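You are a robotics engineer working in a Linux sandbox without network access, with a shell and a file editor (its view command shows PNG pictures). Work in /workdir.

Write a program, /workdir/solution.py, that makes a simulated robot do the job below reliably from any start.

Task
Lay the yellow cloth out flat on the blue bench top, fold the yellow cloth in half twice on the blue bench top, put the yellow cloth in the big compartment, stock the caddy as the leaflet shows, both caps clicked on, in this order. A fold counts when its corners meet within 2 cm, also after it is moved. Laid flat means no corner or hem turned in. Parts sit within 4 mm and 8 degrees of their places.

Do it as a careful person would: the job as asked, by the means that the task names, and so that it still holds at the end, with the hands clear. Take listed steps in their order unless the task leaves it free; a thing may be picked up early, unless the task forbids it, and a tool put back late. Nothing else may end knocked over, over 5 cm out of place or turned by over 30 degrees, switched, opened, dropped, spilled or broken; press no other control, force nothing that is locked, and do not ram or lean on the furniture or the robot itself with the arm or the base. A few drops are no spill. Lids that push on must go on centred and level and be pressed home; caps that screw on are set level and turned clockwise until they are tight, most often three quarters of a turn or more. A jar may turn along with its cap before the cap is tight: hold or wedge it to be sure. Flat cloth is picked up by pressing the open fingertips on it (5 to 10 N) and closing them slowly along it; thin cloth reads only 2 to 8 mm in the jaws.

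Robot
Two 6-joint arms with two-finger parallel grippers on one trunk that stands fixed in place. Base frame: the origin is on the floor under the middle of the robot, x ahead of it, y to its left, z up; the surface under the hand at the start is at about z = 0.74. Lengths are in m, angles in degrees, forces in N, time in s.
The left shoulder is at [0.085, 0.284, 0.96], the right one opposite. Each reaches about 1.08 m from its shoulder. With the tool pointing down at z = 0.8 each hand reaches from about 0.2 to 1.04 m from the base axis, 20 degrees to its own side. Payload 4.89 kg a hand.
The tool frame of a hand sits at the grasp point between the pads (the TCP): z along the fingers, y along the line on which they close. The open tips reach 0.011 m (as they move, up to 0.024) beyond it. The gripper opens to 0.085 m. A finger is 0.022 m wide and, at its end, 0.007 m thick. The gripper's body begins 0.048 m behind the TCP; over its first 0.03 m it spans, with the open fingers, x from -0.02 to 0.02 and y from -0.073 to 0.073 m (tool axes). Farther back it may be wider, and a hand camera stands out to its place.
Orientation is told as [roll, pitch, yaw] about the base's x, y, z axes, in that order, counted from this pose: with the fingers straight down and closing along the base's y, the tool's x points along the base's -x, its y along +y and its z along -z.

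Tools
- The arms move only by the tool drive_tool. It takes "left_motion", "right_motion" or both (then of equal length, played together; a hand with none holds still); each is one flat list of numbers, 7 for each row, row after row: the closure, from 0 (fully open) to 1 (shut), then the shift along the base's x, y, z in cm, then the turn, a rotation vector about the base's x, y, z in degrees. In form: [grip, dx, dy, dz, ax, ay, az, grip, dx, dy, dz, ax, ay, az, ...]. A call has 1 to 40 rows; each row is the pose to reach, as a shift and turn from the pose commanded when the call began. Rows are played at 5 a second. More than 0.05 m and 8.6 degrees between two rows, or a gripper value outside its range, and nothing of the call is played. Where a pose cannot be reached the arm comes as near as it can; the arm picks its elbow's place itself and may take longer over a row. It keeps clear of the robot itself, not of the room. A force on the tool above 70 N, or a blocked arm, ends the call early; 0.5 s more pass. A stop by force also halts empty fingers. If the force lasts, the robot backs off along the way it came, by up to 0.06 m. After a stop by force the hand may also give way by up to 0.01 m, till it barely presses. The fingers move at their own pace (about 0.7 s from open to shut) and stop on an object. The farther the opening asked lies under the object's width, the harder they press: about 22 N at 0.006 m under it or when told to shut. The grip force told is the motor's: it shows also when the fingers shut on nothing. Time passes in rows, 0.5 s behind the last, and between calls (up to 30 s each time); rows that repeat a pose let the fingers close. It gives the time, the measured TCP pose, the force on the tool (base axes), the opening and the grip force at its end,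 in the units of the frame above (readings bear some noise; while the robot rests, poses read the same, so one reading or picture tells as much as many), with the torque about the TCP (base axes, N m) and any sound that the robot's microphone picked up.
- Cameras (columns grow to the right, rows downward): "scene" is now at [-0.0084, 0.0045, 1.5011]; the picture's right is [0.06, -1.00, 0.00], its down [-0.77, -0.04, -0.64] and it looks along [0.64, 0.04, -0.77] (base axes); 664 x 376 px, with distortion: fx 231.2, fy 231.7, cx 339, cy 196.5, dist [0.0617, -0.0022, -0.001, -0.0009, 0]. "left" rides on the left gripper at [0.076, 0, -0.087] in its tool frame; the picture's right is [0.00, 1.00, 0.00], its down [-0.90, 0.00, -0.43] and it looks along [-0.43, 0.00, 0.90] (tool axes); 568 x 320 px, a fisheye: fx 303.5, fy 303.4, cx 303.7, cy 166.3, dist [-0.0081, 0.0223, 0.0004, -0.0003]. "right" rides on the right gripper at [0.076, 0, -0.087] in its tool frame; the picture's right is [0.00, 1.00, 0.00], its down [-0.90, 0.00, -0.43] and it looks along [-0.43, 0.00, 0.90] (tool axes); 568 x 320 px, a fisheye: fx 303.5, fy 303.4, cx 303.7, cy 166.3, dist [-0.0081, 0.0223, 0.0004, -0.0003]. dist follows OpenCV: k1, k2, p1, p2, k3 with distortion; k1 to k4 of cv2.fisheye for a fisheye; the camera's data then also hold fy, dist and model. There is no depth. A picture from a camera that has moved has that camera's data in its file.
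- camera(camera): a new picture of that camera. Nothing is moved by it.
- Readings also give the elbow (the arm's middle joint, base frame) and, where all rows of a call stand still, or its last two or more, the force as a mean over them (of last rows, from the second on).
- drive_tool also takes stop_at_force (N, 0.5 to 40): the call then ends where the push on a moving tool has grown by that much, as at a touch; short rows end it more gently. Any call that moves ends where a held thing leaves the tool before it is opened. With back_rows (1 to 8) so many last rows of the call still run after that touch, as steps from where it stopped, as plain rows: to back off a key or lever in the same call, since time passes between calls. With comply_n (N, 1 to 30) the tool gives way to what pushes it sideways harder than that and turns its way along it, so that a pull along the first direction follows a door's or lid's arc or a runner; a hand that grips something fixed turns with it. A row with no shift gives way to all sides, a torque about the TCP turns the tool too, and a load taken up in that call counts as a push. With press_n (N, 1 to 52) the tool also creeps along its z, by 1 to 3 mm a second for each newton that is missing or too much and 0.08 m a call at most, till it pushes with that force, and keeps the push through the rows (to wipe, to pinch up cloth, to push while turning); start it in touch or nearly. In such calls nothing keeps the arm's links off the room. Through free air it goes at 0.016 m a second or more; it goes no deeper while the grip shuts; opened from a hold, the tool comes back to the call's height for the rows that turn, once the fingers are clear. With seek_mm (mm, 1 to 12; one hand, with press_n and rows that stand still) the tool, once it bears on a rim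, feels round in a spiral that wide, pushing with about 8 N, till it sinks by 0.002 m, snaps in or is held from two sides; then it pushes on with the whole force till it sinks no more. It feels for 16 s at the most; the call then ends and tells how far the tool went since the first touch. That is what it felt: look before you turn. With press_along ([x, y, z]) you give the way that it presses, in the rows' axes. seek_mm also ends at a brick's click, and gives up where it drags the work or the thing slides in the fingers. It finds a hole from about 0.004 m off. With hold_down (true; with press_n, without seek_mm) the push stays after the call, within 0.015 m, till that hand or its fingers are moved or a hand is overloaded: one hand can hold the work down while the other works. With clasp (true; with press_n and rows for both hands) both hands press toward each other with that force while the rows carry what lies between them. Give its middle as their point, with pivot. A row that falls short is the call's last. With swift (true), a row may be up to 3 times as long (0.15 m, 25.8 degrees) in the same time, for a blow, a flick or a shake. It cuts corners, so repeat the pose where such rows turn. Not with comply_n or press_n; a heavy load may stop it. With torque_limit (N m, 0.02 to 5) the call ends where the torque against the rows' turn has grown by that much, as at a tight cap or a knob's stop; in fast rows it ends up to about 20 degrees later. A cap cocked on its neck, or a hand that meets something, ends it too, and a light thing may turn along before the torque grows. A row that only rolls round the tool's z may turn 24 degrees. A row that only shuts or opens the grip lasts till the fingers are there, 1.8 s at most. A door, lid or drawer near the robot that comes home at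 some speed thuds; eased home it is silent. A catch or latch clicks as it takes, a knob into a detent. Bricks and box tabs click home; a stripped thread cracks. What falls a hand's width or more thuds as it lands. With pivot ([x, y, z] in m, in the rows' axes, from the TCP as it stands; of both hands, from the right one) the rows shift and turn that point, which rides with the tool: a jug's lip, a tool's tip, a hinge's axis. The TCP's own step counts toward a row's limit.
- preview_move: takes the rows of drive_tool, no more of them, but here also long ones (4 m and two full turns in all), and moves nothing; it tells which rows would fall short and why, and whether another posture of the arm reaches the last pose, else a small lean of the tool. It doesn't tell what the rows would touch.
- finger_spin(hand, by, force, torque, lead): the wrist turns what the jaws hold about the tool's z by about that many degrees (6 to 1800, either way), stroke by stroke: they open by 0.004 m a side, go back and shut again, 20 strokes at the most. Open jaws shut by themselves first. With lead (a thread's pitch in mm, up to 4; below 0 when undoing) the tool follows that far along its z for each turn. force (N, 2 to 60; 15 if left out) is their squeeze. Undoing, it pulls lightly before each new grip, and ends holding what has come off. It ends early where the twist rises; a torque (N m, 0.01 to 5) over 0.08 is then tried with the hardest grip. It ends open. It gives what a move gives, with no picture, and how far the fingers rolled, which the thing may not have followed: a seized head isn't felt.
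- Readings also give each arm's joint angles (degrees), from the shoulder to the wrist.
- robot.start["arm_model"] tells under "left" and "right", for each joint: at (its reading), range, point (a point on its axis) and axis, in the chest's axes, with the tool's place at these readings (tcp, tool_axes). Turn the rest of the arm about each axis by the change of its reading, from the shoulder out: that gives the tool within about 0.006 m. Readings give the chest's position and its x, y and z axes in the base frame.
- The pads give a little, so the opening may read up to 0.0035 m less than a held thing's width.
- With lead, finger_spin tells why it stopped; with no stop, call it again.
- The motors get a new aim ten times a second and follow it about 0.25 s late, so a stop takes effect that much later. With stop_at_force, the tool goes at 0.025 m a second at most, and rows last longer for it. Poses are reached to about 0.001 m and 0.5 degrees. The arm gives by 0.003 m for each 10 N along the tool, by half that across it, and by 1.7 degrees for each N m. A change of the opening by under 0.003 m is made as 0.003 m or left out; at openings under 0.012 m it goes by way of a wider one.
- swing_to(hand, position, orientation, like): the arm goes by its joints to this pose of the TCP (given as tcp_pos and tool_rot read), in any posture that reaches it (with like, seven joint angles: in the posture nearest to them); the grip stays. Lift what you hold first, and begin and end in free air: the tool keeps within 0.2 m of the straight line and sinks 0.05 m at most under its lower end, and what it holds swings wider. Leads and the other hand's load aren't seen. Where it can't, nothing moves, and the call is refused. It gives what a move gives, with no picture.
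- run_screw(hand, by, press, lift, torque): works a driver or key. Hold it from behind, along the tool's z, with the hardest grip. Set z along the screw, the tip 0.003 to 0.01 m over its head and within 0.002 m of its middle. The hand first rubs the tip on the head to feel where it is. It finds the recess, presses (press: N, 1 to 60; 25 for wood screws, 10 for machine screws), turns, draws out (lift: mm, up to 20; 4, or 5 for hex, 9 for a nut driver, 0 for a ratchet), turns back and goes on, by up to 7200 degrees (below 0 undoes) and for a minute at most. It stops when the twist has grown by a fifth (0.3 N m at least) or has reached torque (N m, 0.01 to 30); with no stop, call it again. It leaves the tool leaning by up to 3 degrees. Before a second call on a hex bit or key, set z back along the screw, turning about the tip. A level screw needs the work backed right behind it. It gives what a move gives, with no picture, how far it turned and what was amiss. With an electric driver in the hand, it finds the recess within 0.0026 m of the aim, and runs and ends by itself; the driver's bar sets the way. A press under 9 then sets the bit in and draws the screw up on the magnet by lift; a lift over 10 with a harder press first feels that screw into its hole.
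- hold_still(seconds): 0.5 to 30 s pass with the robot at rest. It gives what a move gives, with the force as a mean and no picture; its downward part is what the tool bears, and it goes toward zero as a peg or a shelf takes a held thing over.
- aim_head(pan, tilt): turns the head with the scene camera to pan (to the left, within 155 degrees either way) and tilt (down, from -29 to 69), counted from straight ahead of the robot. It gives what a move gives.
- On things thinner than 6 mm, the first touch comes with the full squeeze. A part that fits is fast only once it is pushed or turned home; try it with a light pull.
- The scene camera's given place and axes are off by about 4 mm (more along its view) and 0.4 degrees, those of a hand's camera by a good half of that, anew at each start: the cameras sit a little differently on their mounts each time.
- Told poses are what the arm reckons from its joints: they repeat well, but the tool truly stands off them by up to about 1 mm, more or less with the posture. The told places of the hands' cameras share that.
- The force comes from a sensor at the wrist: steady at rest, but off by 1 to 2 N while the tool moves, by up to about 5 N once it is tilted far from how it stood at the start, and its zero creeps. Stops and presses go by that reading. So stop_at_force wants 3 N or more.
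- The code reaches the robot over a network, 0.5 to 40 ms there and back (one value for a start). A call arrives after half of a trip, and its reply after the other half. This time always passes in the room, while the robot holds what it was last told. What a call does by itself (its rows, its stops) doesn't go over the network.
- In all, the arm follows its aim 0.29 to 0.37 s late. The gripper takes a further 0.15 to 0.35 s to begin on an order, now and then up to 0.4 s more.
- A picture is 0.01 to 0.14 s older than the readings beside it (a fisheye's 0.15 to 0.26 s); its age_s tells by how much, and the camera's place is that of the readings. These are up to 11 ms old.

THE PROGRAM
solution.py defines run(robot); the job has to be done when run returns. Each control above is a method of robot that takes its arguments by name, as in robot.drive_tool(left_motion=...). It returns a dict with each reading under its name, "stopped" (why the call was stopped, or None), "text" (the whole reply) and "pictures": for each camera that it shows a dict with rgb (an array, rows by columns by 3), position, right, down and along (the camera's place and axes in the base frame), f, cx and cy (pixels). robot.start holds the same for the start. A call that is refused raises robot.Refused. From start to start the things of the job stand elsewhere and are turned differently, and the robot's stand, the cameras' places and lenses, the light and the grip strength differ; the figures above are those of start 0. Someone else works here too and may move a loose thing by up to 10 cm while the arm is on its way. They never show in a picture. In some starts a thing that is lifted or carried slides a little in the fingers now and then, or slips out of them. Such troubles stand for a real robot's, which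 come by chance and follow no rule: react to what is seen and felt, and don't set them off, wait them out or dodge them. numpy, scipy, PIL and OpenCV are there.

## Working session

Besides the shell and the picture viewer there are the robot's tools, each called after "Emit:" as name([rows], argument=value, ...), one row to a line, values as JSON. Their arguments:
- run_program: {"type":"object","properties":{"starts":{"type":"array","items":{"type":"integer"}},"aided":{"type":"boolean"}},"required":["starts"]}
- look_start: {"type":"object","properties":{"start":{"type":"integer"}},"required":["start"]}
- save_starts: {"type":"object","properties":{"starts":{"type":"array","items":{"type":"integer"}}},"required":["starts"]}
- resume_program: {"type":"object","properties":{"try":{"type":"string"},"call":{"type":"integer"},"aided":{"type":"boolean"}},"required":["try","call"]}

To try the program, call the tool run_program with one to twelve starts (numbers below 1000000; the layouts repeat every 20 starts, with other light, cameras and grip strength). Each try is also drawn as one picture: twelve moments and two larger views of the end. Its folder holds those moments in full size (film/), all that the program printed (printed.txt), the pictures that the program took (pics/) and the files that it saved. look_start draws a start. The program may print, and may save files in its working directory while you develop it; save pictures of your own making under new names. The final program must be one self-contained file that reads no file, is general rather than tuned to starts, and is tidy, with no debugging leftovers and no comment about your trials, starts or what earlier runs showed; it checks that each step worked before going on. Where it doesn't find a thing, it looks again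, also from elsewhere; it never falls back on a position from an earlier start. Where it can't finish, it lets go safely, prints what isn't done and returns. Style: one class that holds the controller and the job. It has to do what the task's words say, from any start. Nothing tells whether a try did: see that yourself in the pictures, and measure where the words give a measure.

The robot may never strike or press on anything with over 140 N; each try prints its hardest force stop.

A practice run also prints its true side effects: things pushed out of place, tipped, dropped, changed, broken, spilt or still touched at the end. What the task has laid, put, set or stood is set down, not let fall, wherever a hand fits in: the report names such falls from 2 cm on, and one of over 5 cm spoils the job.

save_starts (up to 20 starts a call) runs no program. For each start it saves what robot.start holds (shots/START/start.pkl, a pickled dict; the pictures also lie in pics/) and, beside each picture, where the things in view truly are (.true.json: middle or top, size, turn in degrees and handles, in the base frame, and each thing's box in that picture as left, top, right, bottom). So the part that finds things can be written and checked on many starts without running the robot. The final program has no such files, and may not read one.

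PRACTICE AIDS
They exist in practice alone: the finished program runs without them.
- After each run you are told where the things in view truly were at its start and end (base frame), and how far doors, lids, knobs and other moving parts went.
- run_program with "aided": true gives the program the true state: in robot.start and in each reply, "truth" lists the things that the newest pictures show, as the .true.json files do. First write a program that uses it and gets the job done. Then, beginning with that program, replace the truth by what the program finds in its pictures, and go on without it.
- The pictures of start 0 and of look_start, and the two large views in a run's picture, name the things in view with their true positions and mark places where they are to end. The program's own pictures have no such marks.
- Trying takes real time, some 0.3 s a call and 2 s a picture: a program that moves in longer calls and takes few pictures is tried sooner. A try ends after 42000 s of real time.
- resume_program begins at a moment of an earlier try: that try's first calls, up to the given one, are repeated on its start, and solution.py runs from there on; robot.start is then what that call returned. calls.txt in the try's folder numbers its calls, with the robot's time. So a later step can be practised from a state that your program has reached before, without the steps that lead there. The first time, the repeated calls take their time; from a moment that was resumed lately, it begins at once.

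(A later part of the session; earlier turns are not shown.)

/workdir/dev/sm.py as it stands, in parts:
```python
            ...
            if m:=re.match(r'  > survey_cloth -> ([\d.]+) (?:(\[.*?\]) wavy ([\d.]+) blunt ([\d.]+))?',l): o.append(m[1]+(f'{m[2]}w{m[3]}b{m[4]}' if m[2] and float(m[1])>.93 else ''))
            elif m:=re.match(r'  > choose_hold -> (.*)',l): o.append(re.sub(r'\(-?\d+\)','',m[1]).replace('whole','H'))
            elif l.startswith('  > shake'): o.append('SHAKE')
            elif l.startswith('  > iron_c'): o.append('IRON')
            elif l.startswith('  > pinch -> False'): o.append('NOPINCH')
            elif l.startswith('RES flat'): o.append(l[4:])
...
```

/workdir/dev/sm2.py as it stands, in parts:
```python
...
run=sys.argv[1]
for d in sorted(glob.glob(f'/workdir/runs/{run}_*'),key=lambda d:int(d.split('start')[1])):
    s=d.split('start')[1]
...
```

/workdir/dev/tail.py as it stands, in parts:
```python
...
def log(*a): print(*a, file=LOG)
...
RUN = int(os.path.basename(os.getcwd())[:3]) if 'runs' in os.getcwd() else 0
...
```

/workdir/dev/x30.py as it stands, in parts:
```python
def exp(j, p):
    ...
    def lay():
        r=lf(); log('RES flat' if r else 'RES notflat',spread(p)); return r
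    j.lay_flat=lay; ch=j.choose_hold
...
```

```bash
cd /workdir && python3 dev/sm2.py 051 | cut -c1-230; cat dev/e18.py; python3 dev/e18.py 048 051
```

```text
== 104 
  [3 surveys #77] flat 1.00; pinch 2.8 2.8; held 2.8 2.5
    S#94 [300 153 296 139] w7.3 b10.9 | [295 300 7 5 289 294]; True; over [18 19]; scoop 2.8; pinch 2.5 2.5; held 2.5 2.5
    S#115 [145 146 152 154] w1.8 b6.0 | [12 16 7 8 17 21]; True; pinch 4.0/3; held 3.7 85.3
    S#133 [153 156 152 159] w1.1 b5.3 | [8 12 6 5 13 16]; True 
== 105 
  [6 surveys #123] flat 0.99; pinch 2.4 2.4; held 2.4 2.4
    S#140 [304 149 295 144] w7.0 b11.5 | [10 299 294 295 290 5]; True; over [26 27]; scoop 2.7; pinch 2.7 2.4; held 2.7 2.4
    S#161 [150 158 151 148] w1.7 b3.2 | [6 13 15 8 9 8]; False
  [13 surveys #397] flat 0.99; pinch 2.4 2.4; held 2.4 2.4
    S#419 [303 150 296 147] w6.5 b7.4 | [296 301 6 13 291 295]; True; over [24 28]; scoop 2.7; pinch 2.4 2.4; held 2.4 2.4
    S#440 [152 150 153 153] w3.4 b5.3 | [5 14 5 10 4 14]; True; pinch False 39.9/2
    S#462 [150 151 149 150] w1.8 b3.3 | [6 16 5 12 4 16]; pinch False 39.9/2
    S#484 [151 151 148 148] w2.2 b3.5 | [7 17 5 12 4 16]; pinch False 39.9/2
    S#506 [151 150 149 150] w2.2 b4.0 | [6 18 5 12 4 16]; pinch False 39.9/2
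    S#528 [153 150 148 149] w2.7 b5.4 | [7 24 5 18 5 21]; False (+1 surveys)
== 106 
  [9 surveys #184] flat 0.99; pinch 2.7 2.7; held 3.3 2.7
    S#201 [307 147 293 149] w4.1 b10.9 | [291 306 13 17 280 294]; True; over [20 23]; scoop 2.4; pinch 2.1 2.4; held 2.1 2.4
    S#222 [154 155 148 149] w1.2 b10.0 | [13 12 4 12 14 15]; True; pinch False 39.9/2
    S#244 [153 157 147 149] w2.0 b10.6 | [15 16 2 12 15 17]; False
  [15 surveys #494] flat 0.98; pinch 2.4 2.7; held 2.4 2.7
    S#511 [297 146 297 148] w5.4 b6.2 | [18 296 294 291 288 5]; True; over [23 28]; scoop 2.7; pinch 2.4 2.7; held 2.4 2.4
    S#532 [151 159 148 149] w2.0 b11.1 | [11 16 20 15 16 8]; False (+1 surveys)
== 107 
  [7 surveys #151] flat 0.99; pinch 2.6 2.6; held 2.6 2.6
    S#168 [301 149 295 149] w4.7 b16.1 | [3 295 295 293 293 2]; True; over [23 23]; scoop 2.9; pinch 2.9 2.6; held 2.9 2.6
    S#189 [153 150 148 149] w1.5 b2.7 | [8 10 10 11 10 2]; True; pinch False 40.0/1
    S#211 [151 151 147 148] w1.3 b3.0 | [8 10 9 11 10 2]; pinch False 40.0/1
    S#233 [151 151 147 149] w1.5 b3.0 | [8 10 9 10 10 2]; pinch False 40.0/1
    S#255 [151 150 147 147] w1.4 b3.6 | [14 12 12 15 14 2]; pinch 1.6/1
    S#271 [149 149 151 147] w2.6 b2.9 | [19 13 13 19 19 2]; False
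  [9 surveys #425] flat 1.00; pinch 2.6 2.6; held 2.6 2.6
    S#442 [299 151 296 144] w6.8 b9.3 | [295 298 5 9 290 293]; True; over [22 25]; scoop 2.9; pinch 2.6 2.6; held 2.6 2.6
    S#463 [146 150 151 153] w1.1 b5.4 | [13 19 4 8 16 21]; True; pinch 3.8/1; held 3.8 85.1
    S#482 [159 151 161 153] w1.4 b4.8 | [8 13 4 8 12 17]; True 
== 108 
  [8 surveys #175] flat 1.00; pinch 2.3 2.3; held 2.3 2.3
    S#192 [301 150 298 143] w5.5 b7.5 | [294 294 11 12 291 291]; True; over [16 24]; scoop 2.9; pinch 2.3 2.9; held 2.3 2.9
    S#213 [154 149 157 152] w1.8 b3.9 | [17 14 16 10 15 13]; False
  [15 surveys #453] flat 1.00; pinch 2.3 2.3; held 2.3 2.3
    S#470 [302 151 298 146] w9.4 b12.8 | [291 294 17 3 280 283]; True; over [12 24]; scoop 3.2; pinch 2.3 2.9; held 2.3 2.9
    S#491 [152 152 155 151] w3.6 b7.2 | [10 9 23 3 18 21]; True; pinch 4.0/2; held 4.4 85.2
    S#510 [158 162 150 156] w1.9 b6.2 | [8 9 22 2 20 22]; True 
== 109 
  [8 surveys #175] flat 1.00; pinch 2.8 2.8; held 2.8 2.4
    S#192 [301 147 299 150] w2.7 b12.5 | [295 298 8 11 288 290]; True; over [24 29]; scoop 2.8; pinch 2.4 2.4; held 2.4 2.8
    S#213 [150 153 152 149] w1.7 b5.3 | [12 16 8 7 8 13]; True; pinch False 40.0/2
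    S#235 [149 155 149 148] w1.5 b7.2 | [11 19 7 9 8 15]; pinch False 40.0/2
    S#257 [150 155 149 148] w1.5 b6.9 | [12 19 9 8 8 14]; pinch False 40.0/2
    S#279 [150 154 150 148] w1.3 b7.1 | [11 19 8 9 8 15]; pinch False 40.0/2
    S#301 [150 155 149 149] w1.4 b7.3 | [12 20 8 9 8 15]; False (+12 surveys)
== 110 
  [7 surveys #156] flat 0.99; pinch 2.4 2.7; held 2.4 2.7
    S#173 [296 149 297 149] w5.8 b12.5 | [292 301 9 8 285 293]; True; over [25 28]; scoop 2.7; pinch 2.4 2.7; held 2.4 2.7
    S#194 [151 147 150 152] w1.4 b3.4 | [13 11 2 6 12 9]; True; pinch False 40.0/3
    S#216 [149 148 148 151] w1.4 b3.5 | [10 12 4 7 11 10]; pinch False 40.0/3
    S#238 [148 147 147 151] w1.6 b3.5 | [10 11 4 7 11 10]; pinch False 40.0/3
    S#260 [150 150 148 149] w2.0 b3.9 | [10 13 11 6 13 12]; pinch 1.6/3
    S#281 [158 158 145 153] w9.2 b11.0 | [24 30 33 7 16 16]; False
  [11 surveys #467] flat 1.00; pinch 2.4 2.4; held 2.4 2.4
    S#484 [300 151 297 145] w8.6 b11.7 | [3 295 292 297 294 4]; True; over [24 25]; scoop 2.7; pinch 2.4 2.7; held 2.7 2.7
    S#505 [149 151 147 151] w0.9 b3.0 | [3 11 15 11 17 9]; True; pinch 1.6/8
    S#526 [149 151 147 148] w4.1 b5.8 | [2 11 21 11 22 19]; pinch 1.6/8
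    S#542 [147 149 153 149] w3.2 b5.9 | [2 11 28 10 29 26]; pinch 2.0/8
    S#558 [147 149 153 148] w3.9 b5.8 | [3 10 26 9 28 25]; pinch 2.0/8
    S#574 [155 149 153 149] w2.7 b6.7 | [2 11 26 10 27 25]; False (+1 surveys)
== 111 
  [8 surveys #169] flat 0.98; pinch 2.4 2.8; held 2.4 2.8
    S#186 [297 150 300 151] w3.2 b10.3 | [290 295 14 12 287 291]; True; over [25 25]; scoop 2.4; pinch 4.3 2.4; held 4.3 2.4
    S#207 [151 148 151 154] w4.2 b6.8 | [2 9 9 7 10 18]; True; pinch 3.6/8; held 3.6 84.8
    S#226 [153 157 153 160] w2.1 b5.5 | [3 8 6 5 8 13]; True 
== 112 
  [5 surveys #105] flat 0.99; pinch 2.9 2.5; held 2.9 2.5
    S#123 [302 151 296 144] w7.3 b13.2 | [294 300 9 6 290 295]; True; over [21 23]; scoop 2.9; pinch 2.5 2.9; held 2.5 2.9
    S#144 [151 146 150 150] w1.7 b4.3 | [8 21 7 17 14 25]; True; pinch 4.3/0; held 4.3 85.0
    S#162 [158 152 160 151] w1.6 b4.1 | [6 13 6 9 12 16]; True 
== 117 
  [24 surveys #388] notflat 0.98 
== 118 
  [5 surveys #116] flat 1.00; pinch 2.9 2.5; held 2.5 2.5
    S#133 [301 152 293 137] w6.3 b13.8 | [296 302 5 9 291 297]; True; over [17 21]; scoop 2.5; pinch 1.4 2.5; held 1.4 2.5
    S#154 [157 146 144 151] w1.2 b4.7 | [10 13 5 6 14 16]; False (+17 surveys)
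== 121 
  [7 surveys #148] flat 1.00; pinch 2.9 2.9; held 2.9 2.9
    S#167 [306 146 295 149] w1.7 b14.0 | [9 305 286 299 280 22]; True; over [19 24]; scoop 2.3; pinch 2.0 2.3; held 2.0 2.3
    S#188 [155 152 149 149] w1.9 b6.9 | [8 13 9 12 2 12]; True; pinch False 40.0/3
    S#210 [154 153 147 150] w1.6 b7.0 | [7 13 9 10 3 9]; pinch False 40.0/3
    S#232 [154 152 147 150] w1.6 b7.2 | [8 14 10 10 2 9]; pinch False 40.0/3
    S#254 [154 153 146 150] w1.5 b7.2 | [8 13 11 10 3 9]; pinch False 40.0/3
    S#276 [154 153 146 150] w1.5 b7.1 | [7 14 10 10 3 9]; False
  [6 surveys #375] flat 0.99; pinch 2.9 2.3; held 2.9 2.3
    S#394 [300 145 293 144] w4.0 b9.3 | [18 287 293 294 300 21]; True; over [17 26]; scoop 2.9; pinch 2.3 2.3; held 2.3 2.3
    S#415 [155 152 144 147] w5.6 b9.2 | [7 9 26 11 28 18]; False (+6 surveys)
# fold-2 errors: corners in the strip's frame (along = toward the left end, near = toward the robot), relative to the bottom corners before
import glob,re,sys,numpy as np
def pts(l): return np.array([x.split() for x in re.findall(r'\[([^\]]*)\]',l)],float)
for d in sorted(sum((glob.glob(f'/workdir/runs/{r}_*') for r in sys.argv[1:]),[])):
    L=open(d+'/log.txt').read().split('\n'); prev=None; st=0
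    for l in L:
        if m:=re.match(r'#(\d+) ',l): n=m[1]
        if l.startswith('RES hem'): C0=pts(prev)[:4]; st=1
        elif l.startswith('RES lift') and st==1: lift=pts(l); g=l.split()[2:4]; st=2
        elif l.startswith('RES held') and st==2: held=pts(l); st=3
        elif re.match(r'RES (True|False) \[',l):
            prev=l
            if st==3:
                C=pts(l)[:4]; o=np.argsort(C0[:,1]); B,T=o[:2],o[2:]; B=B[np.argsort(C0[B,2])]
                T=np.array(sorted(T,key=lambda t:-((t-B[1])%2)))   # first: the partner of the upper bottom layer
                a=C0[T].mean(0)[:2]-C0[B].mean(0)[:2]; a/=np.linalg.norm(a); nr=np.array([-a[1],a[0]]); org=C0[B].mean(0)[:2]
                f=lambda P:''.join('(%3.0f,%3.0f)'%((p[:2]-org)@a,(p[:2]-org)@nr) for p in P)
                print(d.split('start')[1].rjust(3),n,*g,'B0',f(C0[B]),'T0',f(C0[T]),'| B',f(C[B]),'T',f(C[T]),'z',C[np.r_[B,T],2].astype(int),l.split()[-1])
            st=0
100 129 10.4 2.4 B0 (  7,  0)( -7, -0) T0 (289,  4)(300, -4) | B ( 13,  4)(  0,  5) T (  2,  5)( -2, -1) z [1 4 5 7] 17
102 157 2.5 2.5 B0 ( -2,  0)(  2, -0) T0 (293, -0)(292,  0) | B (  0,  1)(  3, -1) T (  2,  3)(  9,  3) z [1 4 6 9] 12
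103 258 2.4 2.4 B0 ( -2, -1)(  2,  1) T0 (297, -0)(295,  0) | B ( -1, -6)( -0, -5) T (  4,  2)(  9, -2) z [ 5  5 12 12] 14
 93 174 2.3 2.9 B0 (  3,  0)( -3, -0) T0 (292,  2)(297, -2) | B (  9,  4)(  4,  4) T (  1,  1)( -2, -2) z [1 6 8 8] 15
 95 149 2.3 2.3 B0 ( -2, -0)(  2,  0) T0 (299, -1)(296,  1) | B ( -3,  1)(  0,  4) T ( -6,  0)(  1,  0) z [1 2 4 6] 7
 97 141 2.3 3.3 B0 (  1,  1)( -1, -1) T0 (289,  1)(294, -1) | B (  4, -1)(  2, -1) T ( 11, -3)(  6, -1) z [ 1  2 16 20] 19
 98 204 2.1 2.7 B0 (  2,  2)( -2, -2) T0 (290,  5)(296, -5) | B (  9,  5)(  0,  3) T (  3,  6)(  2, -0) z [ 4 11 11 16] 15
 99 113 10.3 2.4 B0 (  4,  1)( -4, -1) T0 (293,  1)(298, -1) | B ( 11,  3)(  2,  2) T (  4,  8)(  0,  2) z [1 3 7 7] 12
104 115 2.5 2.5 B0 (  3,  1)( -3, -1) T0 (291,  1)(296, -1) | B ( 15, 13)(  9, 13) T (  4,  8)(  1,  1) z [ 2  5 15 13] 21
105 161 2.7 2.4 B0 ( -3, -1)(  3,  1) T0 (296,  0)(291, -0) | B (  3, -1)(  7,  3) T (  7, 11)( 14,  8) z [3 6 8 9] 15
105 440 2.4 2.4 B0 (  3,  1)( -3, -1) T0 (293,  2)(297, -2) | B (  6, -1)(  2, -2) T (  7, -0)(  9, -2) z [ 2  4  6 16] 14
106 222 2.1 2.4 B0 (  7,  0)( -7, -0) T0 (287,  2)(298, -2) | B (  7, -3)( -4, -4) T (  7,  5)(  4,  2) z [ 1  6 13 13] 15
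106 532 2.4 2.7 B0 ( -3,  7)(  3, -7) T0 (293,  2)(291, -2) | B ( -1,  3)(  3, -1) T (  7, 13)( 15, 10) z [ 5 14 14 15] 20
107 189 2.9 2.6 B0 (  0,  0)(  0,  0) T0 (295, -0)(293,  0) | B ( -0, -1)(  1, -0) T ( -5,  1)(  1, -4) z [ 1  2 10 11] 11
107 463 2.6 2.6 B0 (  2,  0)( -2, -0) T0 (292,  2)(294, -2) | B (  9,  9)(  6, 10) T ( -3,  7)( -3,  1) z [ 2  4 13 18] 21
108 213 2.3 2.9 B0 ( -0,  6)(  0, -6) T0 (294,  4)(290, -4) | B (  9,  9)(  8, -1) T ( -5, 10)(  5,  8) z [ 1  2  2 14] 17
108 491 2.3 2.9 B0 ( -1,  0)(  1, -0) T0 (292,  5)(280, -5) | B ( -0,  2)(  2,  2) T ( -5,  7)( 13, -3) z [ 1  3  7 16] 23
109 213 2.4 2.4 B0 ( -4, -1)(  4,  1) T0 (293, -3)(291,  3) | B ( -1,  1)(  6,  3) T (  7,  4)(  6,  7) z [ 2  2 15  9] 16
110 194 2.4 2.7 B0 (  4,  0)( -4, -0) T0 (288,  2)(296, -2) | B (  9,  7)(  3,  7) T (  4,  4)(  4,  2) z [ 4  5 14 15] 13
110 505 2.4 2.7 B0 (  1,  1)( -1, -1) T0 (296,  0)(293, -0) | B ( -2, -0)( -4, -2) T ( -2,  5)(  8,  5) z [ 1  2 11 12] 17
111 207 4.3 2.4 B0 (  2,  1)( -2, -1) T0 (288,  0)(292, -0) | B (  9,  7)(  6,  6) T (  6,  6)(  6,  4) z [ 1  9 11 18] 18
112 144 2.5 2.9 B0 (  2,  0)( -2, -0) T0 (291, -1)(297,  1) | B ( 10, 10)(  5, 11) T (  2,  7)( -4, -8) z [ 2  7 14 11] 25
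118 154 1.4 2.5 B0 (  3,  1)( -3, -1) T0 (293,  2)(298, -2) | B (  8,  5)(  4,  3) T ( -2, -2)(  2, -5) z [ 1  2  8 12] 16
121 188 2.0 2.3 B0 (  3,  2)( -3, -2) T0 (283,  4)(302, -4) | B (  9,  2)(  2, -0) T ( 11,  2)(  9, -3) z [ 1  1  2 12] 13
121 415 2.3 2.3 B0 ( -3, -9)(  3,  9) T0 (296, -5)(290,  5) | B ( -6,  1)(  2, 15) T ( 10, 18)( 10, 20) z [ 1  8 15  8] 28
```

```bash
cd /workdir && cat > dev/e19.py <<'EOF'
# fold-2: where do the bottom corners move?
import glob,re,sys,numpy as np
def pts(l): return np.array([x.split() for x in re.findall(r'\[([^\]]*)\]',l)],float)
for d in sorted(sum((glob.glob(f'/workdir/runs/{r}_*') for r in sys.argv[1:]),[])):
    L=open(d+'/log.txt').read().split('\n'); prev=None; st=0
    for l in L:
        if m:=re.match(r'#(\d+) ',l): n=m[1]
        if l.startswith('RES hem'): C0=pts(prev)[:4]; st=1
        elif l.startswith('RES scoop'): sc=pts(l)
        elif l.startswith('RES lift') and st==1: lift=pts(l); g=l.split()[2:4]; st=2
        elif l.startswith('RES held') and st==2: held=pts(l); st=3
        elif re.match(r'RES (True|False) \[',l):
            prev=l
            if st==3:
                C=pts(l)[:4]; o=np.argsort(C0[:,1]); B,T=o[:2],o[2:]
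                a=C0[T].mean(0)[:2]-C0[B].mean(0)[:2]; a/=np.linalg.norm(a); nr=np.array([-a[1],a[0]]); org=C0[B].mean(0)[:2]
                f=lambda p:'(%3.0f,%3.0f,%2.0f)'%((p[:2]-org)@a,(p[:2]-org)@nr,p[2])
                print(d.split('start')[1].rjust(3),n,'B',*[f(X[B].mean(0)) for X in (C0,sc,lift,held,C)],'T',*[f(X[T].mean(0)) for X in (C0,sc,lift,held,C)],'tipR',f(held[5]),l.split()[-1])
            st=0
EOF
python3 dev/e19.py 048 051
```

```text
100 129 B (  0,  0, 2) (  4,  2, 2) (  7,  2, 2) (  6,  4, 2) (  7,  5, 2) T (295,  0,-9) (292,  0,20) (262, -2,34) ( 10, -7,34) (  0,  2, 6) tipR ( 24, -7,16) 17
102 157 B (  0,  0, 4) (  2,  0, 4) (  3, -1, 4) (  1, -1, 3) (  2,  0, 2) T (293,  0, 0) (290, -3,22) (260, -4,34) ( 18, -3,34) (  6,  3, 8) tipR ( 31, -9,16) 12
103 258 B (  0,  0, 5) (  2,  1, 5) (  4, -3, 6) ( -0, -6, 6) ( -1, -5, 5) T (296,  0,-6) (291,  1,20) (263, -1,32) ( 18, -2,32) (  7,  0,12) tipR ( 32, -8,16) 14
 93 174 B (  0,  0, 4) (  4,  2, 4) (  6,  2, 4) (  7,  4, 4) (  7,  4, 4) T (294, -0,-5) (292, -2,22) (258, -3,36) ( 10, -7,36) ( -1, -0, 8) tipR ( 26,-12,16) 15
 95 149 B (  0,  0, 2) (  1,  1, 2) (  2,  1, 2) ( -2,  2, 2) ( -2,  2, 2) T (297,  0,-7) (293, -2,23) (261, -3,38) ( 13, -5,37) ( -2,  0, 5) tipR ( 30, -8,16) 7
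 97 141 B (  0,  0, 3) (  1,  1, 3) (  4, -1, 3) (  3, -1, 3) (  3, -1, 2) T (291,  0,-16) (286,  5,18) (261,  3,30) ( 16, -4,30) (  8, -2,18) tipR ( 28,-10,16) 19
 98 204 B (  0,  0,10) (  3,  1,10) (  6,  3,10) (  5,  3,10) (  5,  4, 8) T (293,  0,-10) (290,  2,22) (259,  0,36) ( 12, -0,35) (  2,  3,14) tipR ( 27, -4,16) 15
 99 113 B (  0,  0, 3) (  4,  2, 3) (  6,  2, 3) (  6,  3, 4) (  7,  2, 2) T (296,  0,-7) (293, -1,23) (260, -2,37) ( 12, -2,37) (  2,  5, 7) tipR ( 29, -9,16) 12
104 115 B (  0,  0, 4) (  2,  2, 4) (  8,  3, 4) (  9,  6, 5) ( 12, 13, 4) T (293, -0,-20) (291,  8,22) (259,  6,34) ( 12, -3,34) (  3,  5,14) tipR ( 28,-10,16) 21
105 161 B (  0,  0,11) (  2,  1,11) (  7, -4,12) (  6, -1, 9) (  5,  1, 4) T (294, -0,-12) (290,  1,20) (264,  0,30) ( 18,  4,30) ( 10,  9, 8) tipR ( 30, -6,16) 15
105 440 B (  0,  0, 5) (  3,  2, 4) (  6, -3, 4) (  5, -2, 5) (  4, -2, 3) T (295, -0,-8) (292,  0,19) (265, -1,30) ( 18, -3,31) (  8, -1,11) tipR ( 30,-10,16) 14
106 222 B (  0,  0, 6) (  2,  1, 6) (  9, -3, 6) (  1, -3, 4) (  2, -3, 4) T (292, -0,-4) (290,  0,18) (262, -1,31) ( 13, -2,32) (  6,  3,13) tipR ( 27, -4,16) 15
106 532 B (  0,  0,14) (  2,  0,13) (  6, -3,13) (  2, -1,12) (  1,  1,10) T (292, -0, 2) (286,  1,17) (259, -0,29) ( 17,  7,30) ( 11, 12,14) tipR ( 29,  1,16) 20
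107 189 B (  0,  0, 2) (  2,  1, 2) (  5, -3, 2) (  2, -2, 2) (  0, -1, 2) T (294,  0,-11) (291,  1,22) (261,  0,34) ( 12, -5,35) ( -2, -2,10) tipR ( 27,-10,16) 11
107 463 B (  0,  0, 6) (  2,  1, 6) (  5,  1, 6) (  6,  6, 8) (  7, 10, 3) T (293,  0,-15) (290,  3,24) (256,  1,40) (  8, -5,38) ( -3,  4,16) tipR ( 26,-11,16) 21
108 213 B (  0,  0, 3) (  8,  5, 3) ( 11,  2, 3) (  9,  3, 2) (  8,  4, 2) T (292, -0,-14) (293, -1,20) (262, -2,36) ( 16,  1,36) ( -0,  9, 8) tipR ( 30,  3,16) 17
108 491 B (  0,  0,10) (  3,  2,10) (  6, -1,10) (  1, -0, 6) (  1,  2, 2) T (286, -0,-14) (288,  1,16) (261, -0,29) ( 17, -3,30) (  4,  2,12) tipR ( 28, -4,16) 23
109 213 B (  0,  0, 3) (  0, -0, 3) (  5, -1, 4) (  3,  0, 3) (  2,  2, 2) T (292, -0,-14) (289,  3,20) (262,  2,30) ( 16,  0,32) (  7,  5,12) tipR ( 28,-11,16) 16
110 194 B (  0,  0, 8) (  1,  0,10) (  8,  5,10) (  8,  6,10) (  6,  7, 4) T (292, -0,-12) (287,  2,20) (259,  1,32) ( 15,  1,32) (  4,  3,14) tipR ( 28,-10,16) 13
110 505 B (  0,  0, 2) (  2,  1, 2) (  2,  1, 2) ( -2, -2, 2) ( -3, -1, 2) T (294,  0,-13) (292,  2,22) (261,  0,34) ( 18,  2,34) (  3,  5,12) tipR ( 31, -5,16) 17
111 207 B (  0,  0, 8) (  5,  3, 8) (  8,  5, 7) (  8,  6, 8) (  7,  6, 5) T (290, -0,-2) (288, -1,20) (259, -2,33) ( 16, -2,32) (  6,  5,14) tipR ( 29, -7,16) 18
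112 144 B (  0,  0, 7) (  2,  2, 7) (  8,  3, 8) (  8,  8, 8) (  7, 11, 4) T (294, -0,-16) (290,  6,22) (260,  4,34) ( 12, -2,34) ( -1, -0,12) tipR ( 27,-10,16) 25
118 154 B (  0,  0, 2) (  4,  2, 2) (  6,  3, 2) (  6,  4, 2) (  6,  4, 2) T (296, -0,-20) (291,  8,22) (258,  6,36) ( 11, -4,36) ( -0, -4,10) tipR ( 27,-10,16) 16
121 188 B (  0,  0, 4) (  3,  1, 4) (  8, -0, 4) (  6,  1, 3) (  6,  1, 1) T (293,  0, 5) (291, -1,16) (264, -6,29) ( 19, -6,29) ( 10, -0, 7) tipR ( 31, -8,16) 13
121 415 B (  0,  0, 6) (  2,  2, 6) (  3,  1, 6) ( -2,  7, 6) ( -2,  8, 4) T (293, -0,-12) (291,  3,18) (264, -1,32) ( 19, 12,32) ( 10, 19,12) tipR ( 31,  5,16) 28
```

```bash
cd /workdir && for s in 104 107 108 111 112; do echo $s; grep -E "^RES (True|False) \[" runs/051_start$s/log.txt | tail -2 | cut -c5-; done; grep RES runs/059_start107/log.txt | cut -c1-200; for s in 104 106 107 109 110 112 121 105 108 111 118; do echo $s $(grep -m1 "choose_zone" runs/051_start$s/log.txt) $(grep -m1 "RES hem" runs/051_start$s/log.txt) $(grep -m1 "end_seen" runs/051_start$s/log.txt); done
```

```text
104
True [338 -486 5][344 -490 15][351 -492 13][338 -480 2]  max 21
True [537 89 15][541 84 20][546 83 21][539 92 10]  max 16
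107
True [392 -486 4][396 -494 13][402 -493 18][392 -483 2]  max 21
True [574 87 16][577 82 21][579 86 28][574 89 12]  max 17
108
True [401 -500 7][405 -492 3][405 -494 1][408 -480 16]  max 23
True [579 107 16][583 111 11][582 112 9][590 124 25]  max 22
111
True [346 -448 9][346 -447 11][348 -447 18][344 -445 1]  max 18
True [531 146 16][533 147 18][534 145 23][532 147 10]  max 13
112
True [341 -522 7][345 -524 14][361 -528 11][341 -517 2]  max 25
True [513 101 15][516 99 20][524 96 19][514 105 10]  max 16
RES shift [-33 0]
RES pv 0.28 -0.33 left hand : row 1, 2, 3 (row 1:  the other arm; short by 0.059 m and 5.0 degrees; another posture of the arm reaches the last pose)
RES pv 0.28 -0.25 every row is in reach
RES pv 0.28 -0.17 every row is in reach
RES pv 0.33 -0.35 left hand : row 1 (row 1:  the other arm; short by 0.021 m and 2.0 degrees; another posture of the arm reaches the last pose)
RES pv 0.43 -0.35 every row is in reach
RES dragged [0.2 -2.8] [0.1 -1.2] [373 -495 11][376 -488 12][375 -490 -1][373 -489 0]  tips [431 -344 44][457 -419 3]
RES under [373 -495 12][376 -488 12][375 -490 -1][373 -489 1]
RES slid [373 -495 11][376 -488 11][374 -490 -1][373 -489 1]
RES shut 0.0061 [371 -493 11][375 -486 12][373 -488 -1][372 -488 0]
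RES up 0.0045 [367 -479 10][370 -471 11][370 -474 -4][369 -473 -3]  max 15
RES end 0.0045 [574 97 17][575 101 19][576 100 9][575 99 11]  max 10
RES True [574 96 17][575 101 18][576 100 9][575 99 11]  max 9
104 #35 t67.4 feel_edge<choose_zone R[0.3015 -0.1599 0.7757][-0 -0 -0] F[-0.5 0.3 -0.5] T[-0.06 -0.05 0.01] g0.0/26 RES hem [313 -197] over [18 19] .. end_seen [0.4123 -0.3451] 0.0s
106 #35 t66.9 feel_edge<choose_zone R[0.3017 -0.1598 0.7762][0 -0 -0] F[0.0 0.0 0.4] T[0.00 -0.02 0.01] g0.0/17 RES hem [312 -94] over [20 23] .. end_seen [0.3929 -0.2326] 0.0s
107 #35 t67.3 feel_edge<choose_zone R[0.3496 -0.1605 0.7763][-0 0 -0] F[0.0 0.8 0.5] T[-0.10 0.00 0.02] g0.0/21 RES hem [363 -195] over [23 23] .. end_seen [0.4629 -0.3414] 0.0s
109 #35 t67.6 feel_edge<choose_zone R[0.3533 -0.1601 0.7760][0 -0 -0] F[0.1 0.3 -0.7] T[-0.06 0.03 0.02] g0.0/22 RES hem [363 -202] over [24 29] .. end_seen [0.4574 -0.3450] 0.0s
110 #35 t69.3 feel_edge<choose_zone R[0.2575 -0.1596 0.7761][0 -0 -0] F[0.2 0.0 0.0] T[-0.02 0.05 0.02] g0.0/17 RES hem [263 -93] over [25 28] .. end_seen [0.3485 -0.2307] 0.0s
112 #35 t68.5 feel_edge<choose_zone R[0.3058 -0.1603 0.7765][-0 0 0] F[-0.6 0.0 0.5] T[0.00 -0.08 0.01] g0.0/19 RES hem [313 -229] over [21 23] .. end_seen [0.4140 -0.3798] 0.0s
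121 #35 t68.0 feel_edge<choose_zone R[0.2498 -0.1602 0.7762][0 0 0] F[-0.1 0.1 -0.4] T[0.00 0.01 0.02] g0.0/23 RES hem [262 -191] over [19 24] .. end_seen [0.3469 -0.3276] 0.0s
105 #35 t71.2 feel_edge<choose_zone R[0.4061 -0.1600 0.7761][0 0 0] F[0.4 0.2 1.3] T[-0.02 0.06 0.00] g0.0/26 RES hem [413 -39] over [26 27] .. end_seen [0.4954 -0.1784] 0.0s
108 #35 t68.7 feel_edge<choose_zone R[0.3581 -0.1599 0.7759][-0 0 -0] F[0.5 -0.2 0.6] T[0.03 0.07 0.00] g0.0/27 RES hem [363 -206] over [16 24] .. end_seen [0.4577 -0.3469] 0.0s
111 #35 t67.1 feel_edge<choose_zone R[0.3060 -0.1601 0.7756][0 -0 -0] F[-0.3 0.0 0.1] T[0.00 -0.02 0.02] g0.0/24 RES hem [313 -158] over [25 25] .. end_seen [0.3943 -0.2996] 0.0s
118 #35 t68.4 feel_edge<choose_zone R[0.3534 -0.1596 0.7759][0 -0 0] F[-1.0 0.3 1.7] T[-0.05 -0.16 0.00] g0.0/26 RES hem [363 -98] over [17 21]
```

```bash
cd /workdir && python3 dev/sm.py 051 flat 117 118 | cut -c1-200
```

```text
117 0.24; c2+32 c3+30 far; 0.79; c1+32 c0+32 H near; 0.99[294 289 292 297]w2.2b11.2; IRON; 1.00[295 295 292 292]w1.6b9.9; c2+36 c3+17 H far; 0.99[299 292 285 296]w4.7b14.0; IRON; 1.00[297 301 295 283]
118 0.19; c2+35 c0+27 near; 0.39; c2+24 c1+10 far; 0.82; c1+41 c0+28 H near; 0.99[297 293 287 291]w1.9b2.1; c2+36 c3+34 H far; 1.00[292 295 293 296]w1.7b2.5; flat [295 421 295 295 416 297] z[1 1 6 1] 
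```

```bash
cd /workdir && python3 dev/sm.py 051 flat | fold -w 4000 | sed 's/\[\([0-9]*\) \([0-9]*\) \([0-9]*\) \([0-9]*\)\]w/[\1 \2 \3 \4]w/g' | cut -c1-1500
```

```text
104 0.20; c2+37 c1+26 far; 0.87; c1+33 c0+20 H near; 1.00[297 295 290 295]w2.1b3.9; flat [295 415 294 291 412 290] z[6 1 1 1] open 1.00
105 0.24; c2+29 c0+28 near; 0.44; c2+37 c1+24 far; 0.43; c1+7 c0+32 H far; 0.97[294 290 283 288]w6.8b13.4; IRON; 0.99[297 295 290 288]w2.7b12.7; c2+33 c1+19 H near; 1.01[297 295 291 295]w1.9b4.1; flat [289 418 291 295 410 296] z[1 13 4 1] open 0.99
106 0.21; c2+46 c0+30 near; 0.39; c2+28 c1+23 far; 0.43; c1+21 c0+31 far; 0.41; c2+25 c1+2 far; 0.36; SHAKE; 0.34; c1+29 c0+33 far; 0.69; c3+23 c2+32 H near; 0.86; c0+37 c1+20 H far; 0.99[295 293 292 293]w3.6b6.5; flat [281 419 293 289 399 293] z[6 13 9 1] open 0.99
107 0.18; c2+30 c0+25 near; 0.42; c2+23 c1+30 far; 0.40; c0+27 c1+29 near; 0.82; c3+29 c2+32 H near; NOPINCH; 0.87; c1+54 c2+30 H far; 0.96[294 291 277 293]w7.5b5.3; c0+33 c3+28 H near; 1.01[298 290 293 299]w2.2b4.1; flat [294 415 296 290 413 291] z[1 1 4 1] open 0.99
108 0.26; c2+40 c3+30 near; 0.50; c0+28 c3+22 far; 0.79; c1+30 c2+17 H near; 0.86; c0+37 c3+14 H far; 0.91; c1+34 c2+16 H near; 0.91; c0+32 c1+37 H near; 0.97[289 298 279 293]w7.0b9.0; c3+28 c2+32 H far; 1.01[292 298 297 296]w3.0b3.8; flat [292 418 293 295 410 290] z[6 1 3 9] open 1.00
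109 0.26; c2+30 c0+30 near; 0.42; c2+21 c3+31 far; 0.85; c1+29 c0+30 H near; 0.99[296 287 292 298]w2.3b4.5; c2+37 c3+39 H far; 0.96[294 290 293 277]w6.5b5.7; c1+31 c0+32 H near; 0.97[295 287 296 278]w7.9b4.6; c2+28 c3+33 H far; 0.96[296 291 290 273]w8.6b5.4; c1+29 c0+32 H near; 1.01[298 294 296 293]w1.7b4.1; flat [297 417 294 294 414 289] z[1 1 13 1] open 1.00
110 0.25; c2+30 c0+30 near; 0.41; c2+34 c1+21 far; 0.80; c1+13 c0+31 H near; 0.95[296 297 291 268]w4.9b13.7; c3+36 c0+31 H far; 0.98[300 294 278 294]w3.2b10.6; c2+33 c1+30 H near; 0.93; c0+32 c1+26 H far; 1.00[297 292 297 291]w2.7b7.3; flat [288 417 294 295 409 292] z[2 1 6 1] open 0.99
111 0.28; c0+51 c3+29 near; 0.28; c0+27 c2+23 far; 0.41; c0+32 c3+29 near; 0.55; c2+30 c3+36 far; 0.81; c1+26 c0+21 H near; 0.99[290 292 293 295]w1.9b4.4; c2+35 c3+34 H far; 0.96[290 281 296 288]w4.0b5.5; c1+30 c0+34 H near; 1.01[294 296 294 297]w3.3b4.0; flat [290 412 294 289 410 290] z[7 10 9 7] open 0.98
112 0.24; c2+23 c0+28 near; 0.45; c2+43 c1+5 H far; 0.96[295 283 287 291]w2.6b6.3; IRON; 0.99[295 295 290 291]w2.5b4.9; c1+31 c0+30 H near; 1.00[296 294 294 291]w1.4b3.3; flat [294 419 296 294 413 292] z[7 1 7 1] open 0.99
117 0.24; c2+32 c3+30 far; 0.79; c1+32 c0+32 H near; 0.99[294 289 292 297]w2.2b11.2; IRON; 1.00[295 295 292 292]w1.6b9.9; c2+36 c3+17 H far; 0.99[299 292 285 296]w4.7b14.0; IRON; 1.00[297 301 295 283]w4.7b15.7; c1+38 c0+33 H near; 1.01[297 296 290 298]w1.1b12.6; IRON; 1.00[296 298 297 288]w1.5b13.4; c2+32 c3+12 H far; 0.98[297 291 285 296]w4.3b19.6; IRON; 0.99[297 300 295 281]w4.4b20.9; c1+38 c0+32 H near; 1.00[296 295 291 297]w1.2b17.4; IRON; 1.00[296 298 297 288]w2.5b16.8; c2+32 c3+19 H far; 0.98[295 291 286 297]w6.2b18.1; IRON; 0.99[297 297 295 283]w7.5b19.1; c1+38 c0+33 H near; 1.00[298 295 294 291]w2.8b17.5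; IRON; 1.00[296 296 298 288]w4.6b18.4; c2+32 c3+24 H far; 0.99[298 291 284 297]w6.5b19.0; IRON; 0.99[297 298 295 283]w6.3b18.6; c1+38 c0+32 H near; 1.00[297 296 296 290]w2.8b16.9; IRON; 1.00[297 296 297 287]w5.0b18.1; c2+31 c3+26 H far; 0.99[301 293 282 297]w3.7b20.1; IRON; 0.99[300 295 281 296]w4.1b18.8; c1+36 c0+34 H near; 1.01[298 297 295 290]w1.4b15.6; IRON; 1.00[297 299 298 286]w2.5b15.5; c2+31 c3+13 H far
118 0.19; c2+35 c0+27 near; 0.39; c2+24 c1+10 far; 0.82; c1+41 c0+28 H near; 0.99[297 293 287 291]w1.9b2.1; c2+36 c3+34 H far; 1.00[292 295 293 296]w1.7b2.5; flat [295 421 295 295 416 297] z[1 1 6 1] open 1.00
121 0.20; None; SHAKE; 0.30; c0+45 c2+31 far; 0.43; c0+30 c1+28 near; 0.69; c2+35 c1+33 H far; NOPINCH; 0.72; c3+79 c0+51 H near; 0.76; c2+33 c1+40 H far; 1.00[291 295 298 295]w1.9b5.1; flat [295 419 288 296 409 292] z[2 1 3 10] open 1.00
```

```bash
cd /workdir && cat dev/cv.py; cat > dev/sm3.py <<'EOF'
# sm3.py RUN [starts] : all flat passes with the bluntest corner
import sys,glob,re
run=sys.argv[1]
for d in sorted(glob.glob(f'/workdir/runs/{run}_*'),key=lambda d:int(d.split('start')[1])):
    s=d.split('start')[1]
    if len(sys.argv)>2 and s not in sys.argv[2:]: continue
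    L=open(d+'/log.txt').read().split('\n'); o=[]; flat=False; ps=0
    for l in L:
        if m:=re.match(r'#(\d+) ',l): n=m[1]
        if l.startswith('RES flat') or l.startswith('RES notflat'): o.append(l.split()[1].upper()+'\n  '); flat=l.startswith('RES flat'); ps+=1
        elif re.match(r'RES (True|False) \[',l): flat=l.split()[1]=='True'
        elif flat or ps<int(__import__('os').environ.get('P',0)): continue
        elif m:=re.match(r'  > survey_cloth -> (\S+) (.*)\| (.*) z(.*) open',l):
            q=re.match(r'\[(.*)\] wavy (\S+) blunt (\S+)',m[2])
            o.append(m[1][1:] if float(m[1])<.93 or not q else f'#{n} m{min(map(int,q[1].split()))} b{float(q[3]):.0f} z{m[4]}')
        elif m:=re.match(r'  > choose_hold -> (.*)',l): o.append(re.sub(r'\+\d+\(-?\d+\) ?','',m[1]).replace('whole ','H').replace('far','F').replace('near','N'))
        elif 'iron_corner ->' in l: o.append('IRON')
        elif 'shake_out ->' in l: o.append('SHAKE')
        elif 'pinch -> False' in l: o.append('NOPINCH')
    print('==',s,' '.join(o))
EOF
P=1 python3 dev/sm3.py 051 105 106 107 108 109 110 118 121
```

```text
# cv.py RUN... : corner close-ups of nearly flat surveys
exec(open('/workdir/dev/off.py').read())
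rows=[]; lo=float(os.environ.get('LO',.93))
for d in sorted(sum([glob.glob(f'/workdir/runs/{a}*') for a in sys.argv[1:]],[])):
    run=os.path.basename(d); last=None
    for l in open(d+'/log.txt'):
        if 'camera right' in l and 'view_cloth' in l: last=int(l.split()[0][1:])
        if '> survey_cloth' in l and last:
            v=load(run,last); t=v.truth['yellow cloth']; n=last; last=None
            if t['lies_open']<lo: continue
            C=np.array(t['own_corners']); ims=[]; w=l.split('->')[1].split('|')[0].replace('wavy','w').replace('blunt','b')
            for c in C:
                g=make_grid(c[:2]+.012*unit(C[:,:2].mean(0)-c[:2]),.035,.07/84); im=bgr(from_above(v,g,.743)[::-1,::-1]); q=tuple(int(x) for x in (np.array(g.shape)-1-(c[:2]-g.corner)/g.step)[::-1]); cv2.circle(im,q,1,(0,0,255),-1); cv2.putText(im,'%.0f'%(1000*(c[2]-.74)),(32,46),0,.4,(0,0,200),1); ims.append(im)
            im=np.vstack([np.zeros((14,340,3),np.uint8),np.hstack(ims+[np.zeros((84,4,3),np.uint8)])]); cv2.putText(im,f'{run[9:]}#{n}{w[5:]}',(0,10),0,.36,(255,255,255),1); rows.append(im)
n=4; rows+=[rows[0]*0]*(-len(rows)%n)
cv2.imwrite('/workdir/tmp/a.png',np.vstack([np.hstack(rows[i:i+n]) for i in range(0,len(rows),n)]))
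== 105 FLAT
   .27 c3c3N .35 c0c3F .44 c0c2N .42 c0c1F .69 c1c2F .76 c0c3HN .88 c2c3HF #295 m274 b6 z[1 9 1 3] c3c0HF NOPINCH #315 m271 b5 z[5 9 1 3] c1c0HN #335 m285 b5 z[1 5 7 2] c1c0HN #356 m271 b26 z[1 4 7 2] c2c3HF #377 m276 b4 z[1 4 1 1] c1c0HN #397 m295 b2 z[1 5 8 1] FLAT
   .26
== 106 FLAT
   .27 c3c1F .35 c1c3F .32 c1c3N .30 c1c0F .28 SHAKE .35 c1c0N .57 c3c0F .80 c2c1HN #392 m287 b8 z[4 14 1 1] IRON #400 m288 b9 z[4 15 1 1] c3c0HF #421 m280 b10 z[1 15 1 1] c2c1HN #441 m288 b12 z[1 16 1 1] IRON IRON #453 m282 b10 z[1 17 1 1] c3c0HF #474 m276 b12 z[1 16 1 1] c2c1HN #494 m288 b11 z[1 17 1 1] FLAT
   .27
== 107 FLAT
   .26 c1c1F .37 c2c1N .37 c2c1N .42 c2c3F .78 c1c0N .92 c2c3HF .92 c2c1HN #405 m262 b10 z[7 1 7 1] c1c0HN #425 m293 b5 z[4 1 7 15] FLAT
  
== 108 FLAT
   .27 c1c1N .20 c2c1F .17 c2c3N .20 SHAKE .35 c1c2N .30 c0c2F .40 c1c2N .74 c0c1HN #355 m278 b15 z[3 1 1 17] c3c2HF #376 m291 b10 z[4 4 1 13] IRON IRON IRON #392 m292 b10 z[4 1 1 13] c0c1HN #412 m283 b12 z[1 1 1 13] IRON IRON #424 m283 b12 z[1 1 1 13] c3c2HF #445 m294 b11 z[6 1 1 10] IRON #453 m293 b10 z[6 1 1 10] FLAT
  
== 109 FLAT
   .26 c2c0N .41 c3c2HF .49 c3c1N .49 c3c1F .48 c3c1HF .51 SHAKE .33 c3c2N .25 c3c1F .18 c3c1N .23 SHAKE .28 c2c0N .41
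== 110 FLAT
   .27 c0c0N .29 c3c0F .44 c2c1N .51 c2c0F .45 c2c3N .45 c2c0F .43 SHAKE .56 c0c3F .56 c3c0F .85 c2c1HN #467 m290 b5 z[2 1 3 1] FLAT
   .26
== 118 FLAT
   .26 c3c2N .16 c3c2F .22 c3c2N .20 SHAKE .16 c1c3F .32 c1c3N .38 c1c2F .28 c1c3HN .40 c0c2F .43 SHAKE .35 c1c0N .60 c3c0F .68 c3c2HN #386 m284 b11 z[10 1 11 1] IRON IRON #398 m285 b11 z[10 1 11 1] c0c1HF #419 m282 b12 z[1 1 11 1] IRON IRON IRON #435 m287 b11 z[8 1 10 1]
== 121 FLAT
   .26 c2c2F .27 c1c0HN .36 c1c2F .58 c0c3N #354 m267 b5 z[5 13 1 1] c1c2HF #375 m291 b5 z[5 8 1 1] FLAT
   .26 c3c1F .26 c3c0N .34 c2c0F .24 c2c1N .30 c2c1F .44
```

```bash
cd /workdir && python3 dev/sm3.py 051 117 | cut -c1-900; python3 dev/cv.py 051_start117 && python3 -c "
import cv2; im=cv2.imread('/workdir/tmp/a.png'); cv2.imwrite('/workdir/tmp/a.png',im[:98*3])"
```

```text
== 117 .24 c2c3F .79 c1c0HN #78 m289 b11 z[1 1 4 1] IRON #86 m292 b10 z[1 1 3 1] c2c3HF #107 m285 b14 z[1 1 8 1] IRON #115 m283 b16 z[1 1 3 1] c1c0HN #135 m290 b13 z[1 1 15 1] IRON #143 m288 b13 z[1 1 16 1] c2c3HF #164 m285 b20 z[1 1 3 1] IRON #172 m281 b21 z[1 1 2 1] c1c0HN #192 m291 b17 z[1 1 13 1] IRON #200 m288 b17 z[1 1 13 1] c2c3HF #221 m286 b18 z[1 1 3 2] IRON #229 m283 b19 z[1 1 2 1] c1c0HN #249 m291 b18 z[1 1 12 1] IRON #257 m288 b18 z[1 1 13 1] c2c3HF #278 m284 b19 z[1 1 2 2] IRON #286 m283 b19 z[1 1 1 1] c1c0HN #306 m290 b17 z[1 1 12 1] IRON #314 m287 b18 z[2 1 13 1] c2c3HF #335 m282 b20 z[2 1 4 1] IRON #343 m281 b19 z[2 1 1 1] c1c0HN #363 m290 b16 z[2 1 12 1] IRON #371 m286 b16 z[2 1 13 1] c2c3HF NOTFLAT
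  
```

View /workdir/tmp/a.png

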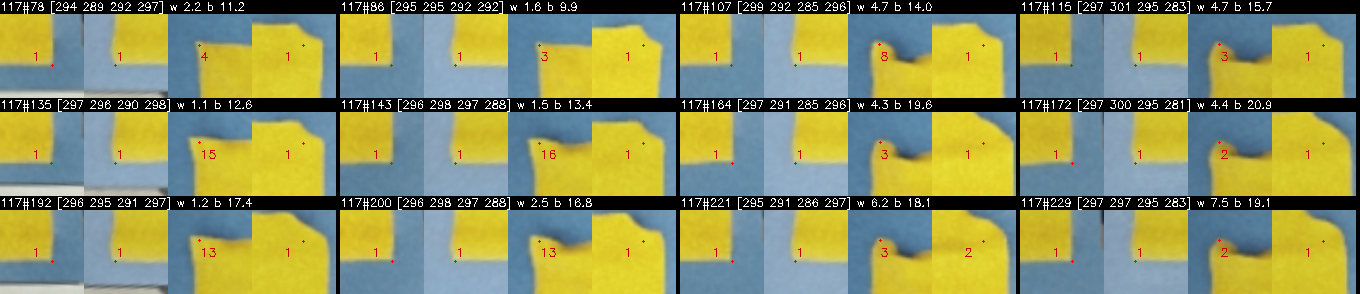

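```bash
cd /workdir && cat > dev/e20.py <<'EOF'
# which actions open dog-ears?
import sys,glob,re,numpy as np
from scipy.optimize import nnls
P=[(0,1),(0,2),(0,3),(1,2),(1,3),(2,3)]
def deficit(D):
    A=np.zeros((6,6)); b=np.zeros(6)
    for k,(i,j) in enumerate(P):
        dg=j-i==2; A[k,[i,j]]=1 if dg else .707; b[k]=(418 if dg else 296)-D[k]
        if dg: A[k,4:]=np.array([1,-1])*(1 if i==0 else -1)
    A=np.vstack([A,[0,0,0,0,.3,.3]]); return nnls(A,np.r_[b,0])[0][:4]
out=[]
for d in sorted(sum((glob.glob(f'/workdir/runs/{r}_*') for r in sys.argv[1:]),[])):
    prev=None; act=None
    for l in open(d+'/log.txt'):
        if m:=re.match(r'#(\d+) ',l): n=m[1]
        if m:=re.match(r'  > survey_cloth -> (\S+) (.*)\| \[(.*)\] z\[(.*)\] open',l):
            cur=(deficit(np.array(m[3].split(),float)),np.array(m[4].split(),float),re.search(r'blunt (\S+)',m[2])) if float(m[1])>.9 and 'blunt' in m[2] else None
            if prev and cur and act and float(prev[2][1])>6.5:
                i=prev[0].argmax()
                if prev[0][i]>12:
                    kind=act if act=='IRON' else ('lead ' if f'c{i}' in act else 'trail ')+act.split()[-1]
                    out.append((kind,'under' if prev[1][i]<2 else 'top',f'{d.split("start")[1]}:c{i} {prev[0][i]:.0f}/z{prev[1][i]:.0f}>{cur[0][i]:.0f}/z{cur[1][i]:.0f}'))
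            prev=cur; act=None
        elif m:=re.match(r'  > choose_hold -> (.*)',l): act=m[1]
        elif 'iron_corner ->' in l: act='IRON'
        elif 'pinch -> False' in l or 'fold_once' in l: act=None
import itertools
for k,g in itertools.groupby(sorted(out),key=lambda o:o[:2]): print(*k,'|','  '.join(o[2] for o in g if not o[2].startswith('117')))
EOF
python3 dev/e20.py 028 040 048 051
```

```text
IRON top | 105:c1 14/z14>13/z14  106:c1 15/z16>16/z17  108:c3 14/z10>12/z10  108:c3 18/z13>18/z13  108:c3 20/z13>19/z13
IRON under | 103:c1 26/z1>25/z1  118:c1 30/z1>28/z1  118:c3 18/z1>0/z1
lead far top | 105:c3 57/z2>0/z1  108:c3 19/z13>14/z10  108:c3 20/z13>6/z9  84:c3 47/z3>7/z1  86:c1 19/z5>2/z3  88:c1 20/z29>28/z28  88:c1 22/z28>13/z22  88:c1 40/z26>17/z28
lead far under | 118:c1 28/z1>17/z1  84:c3 60/z1>48/z1
lead near top | 105:c1 13/z14>2/z13  107:c2 17/z6>12/z7
trail far top | 106:c1 16/z17>13/z16  107:c0 14/z17>0/z7
trail far under | 108:c1 28/z1>12/z4  110:c1 42/z1>2/z1
trail near top | 108:c3 18/z13>20/z13  82:c2 37/z11>2/z1  88:c1 28/z28>22/z28  94:c3 17/z7>30/z11  98:c3 36/z5>9/z4
trail near under | 103:c1 22/z1>0/z1  103:c1 25/z1>7/z1  106:c0 18/z1>10/z1  106:c3 18/z1>2/z1  107:c3 30/z1>3/z15  110:c3 19/z1>4/z1  84:c3 48/z1>47/z3  88:c2 25/z1>0/z3
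```

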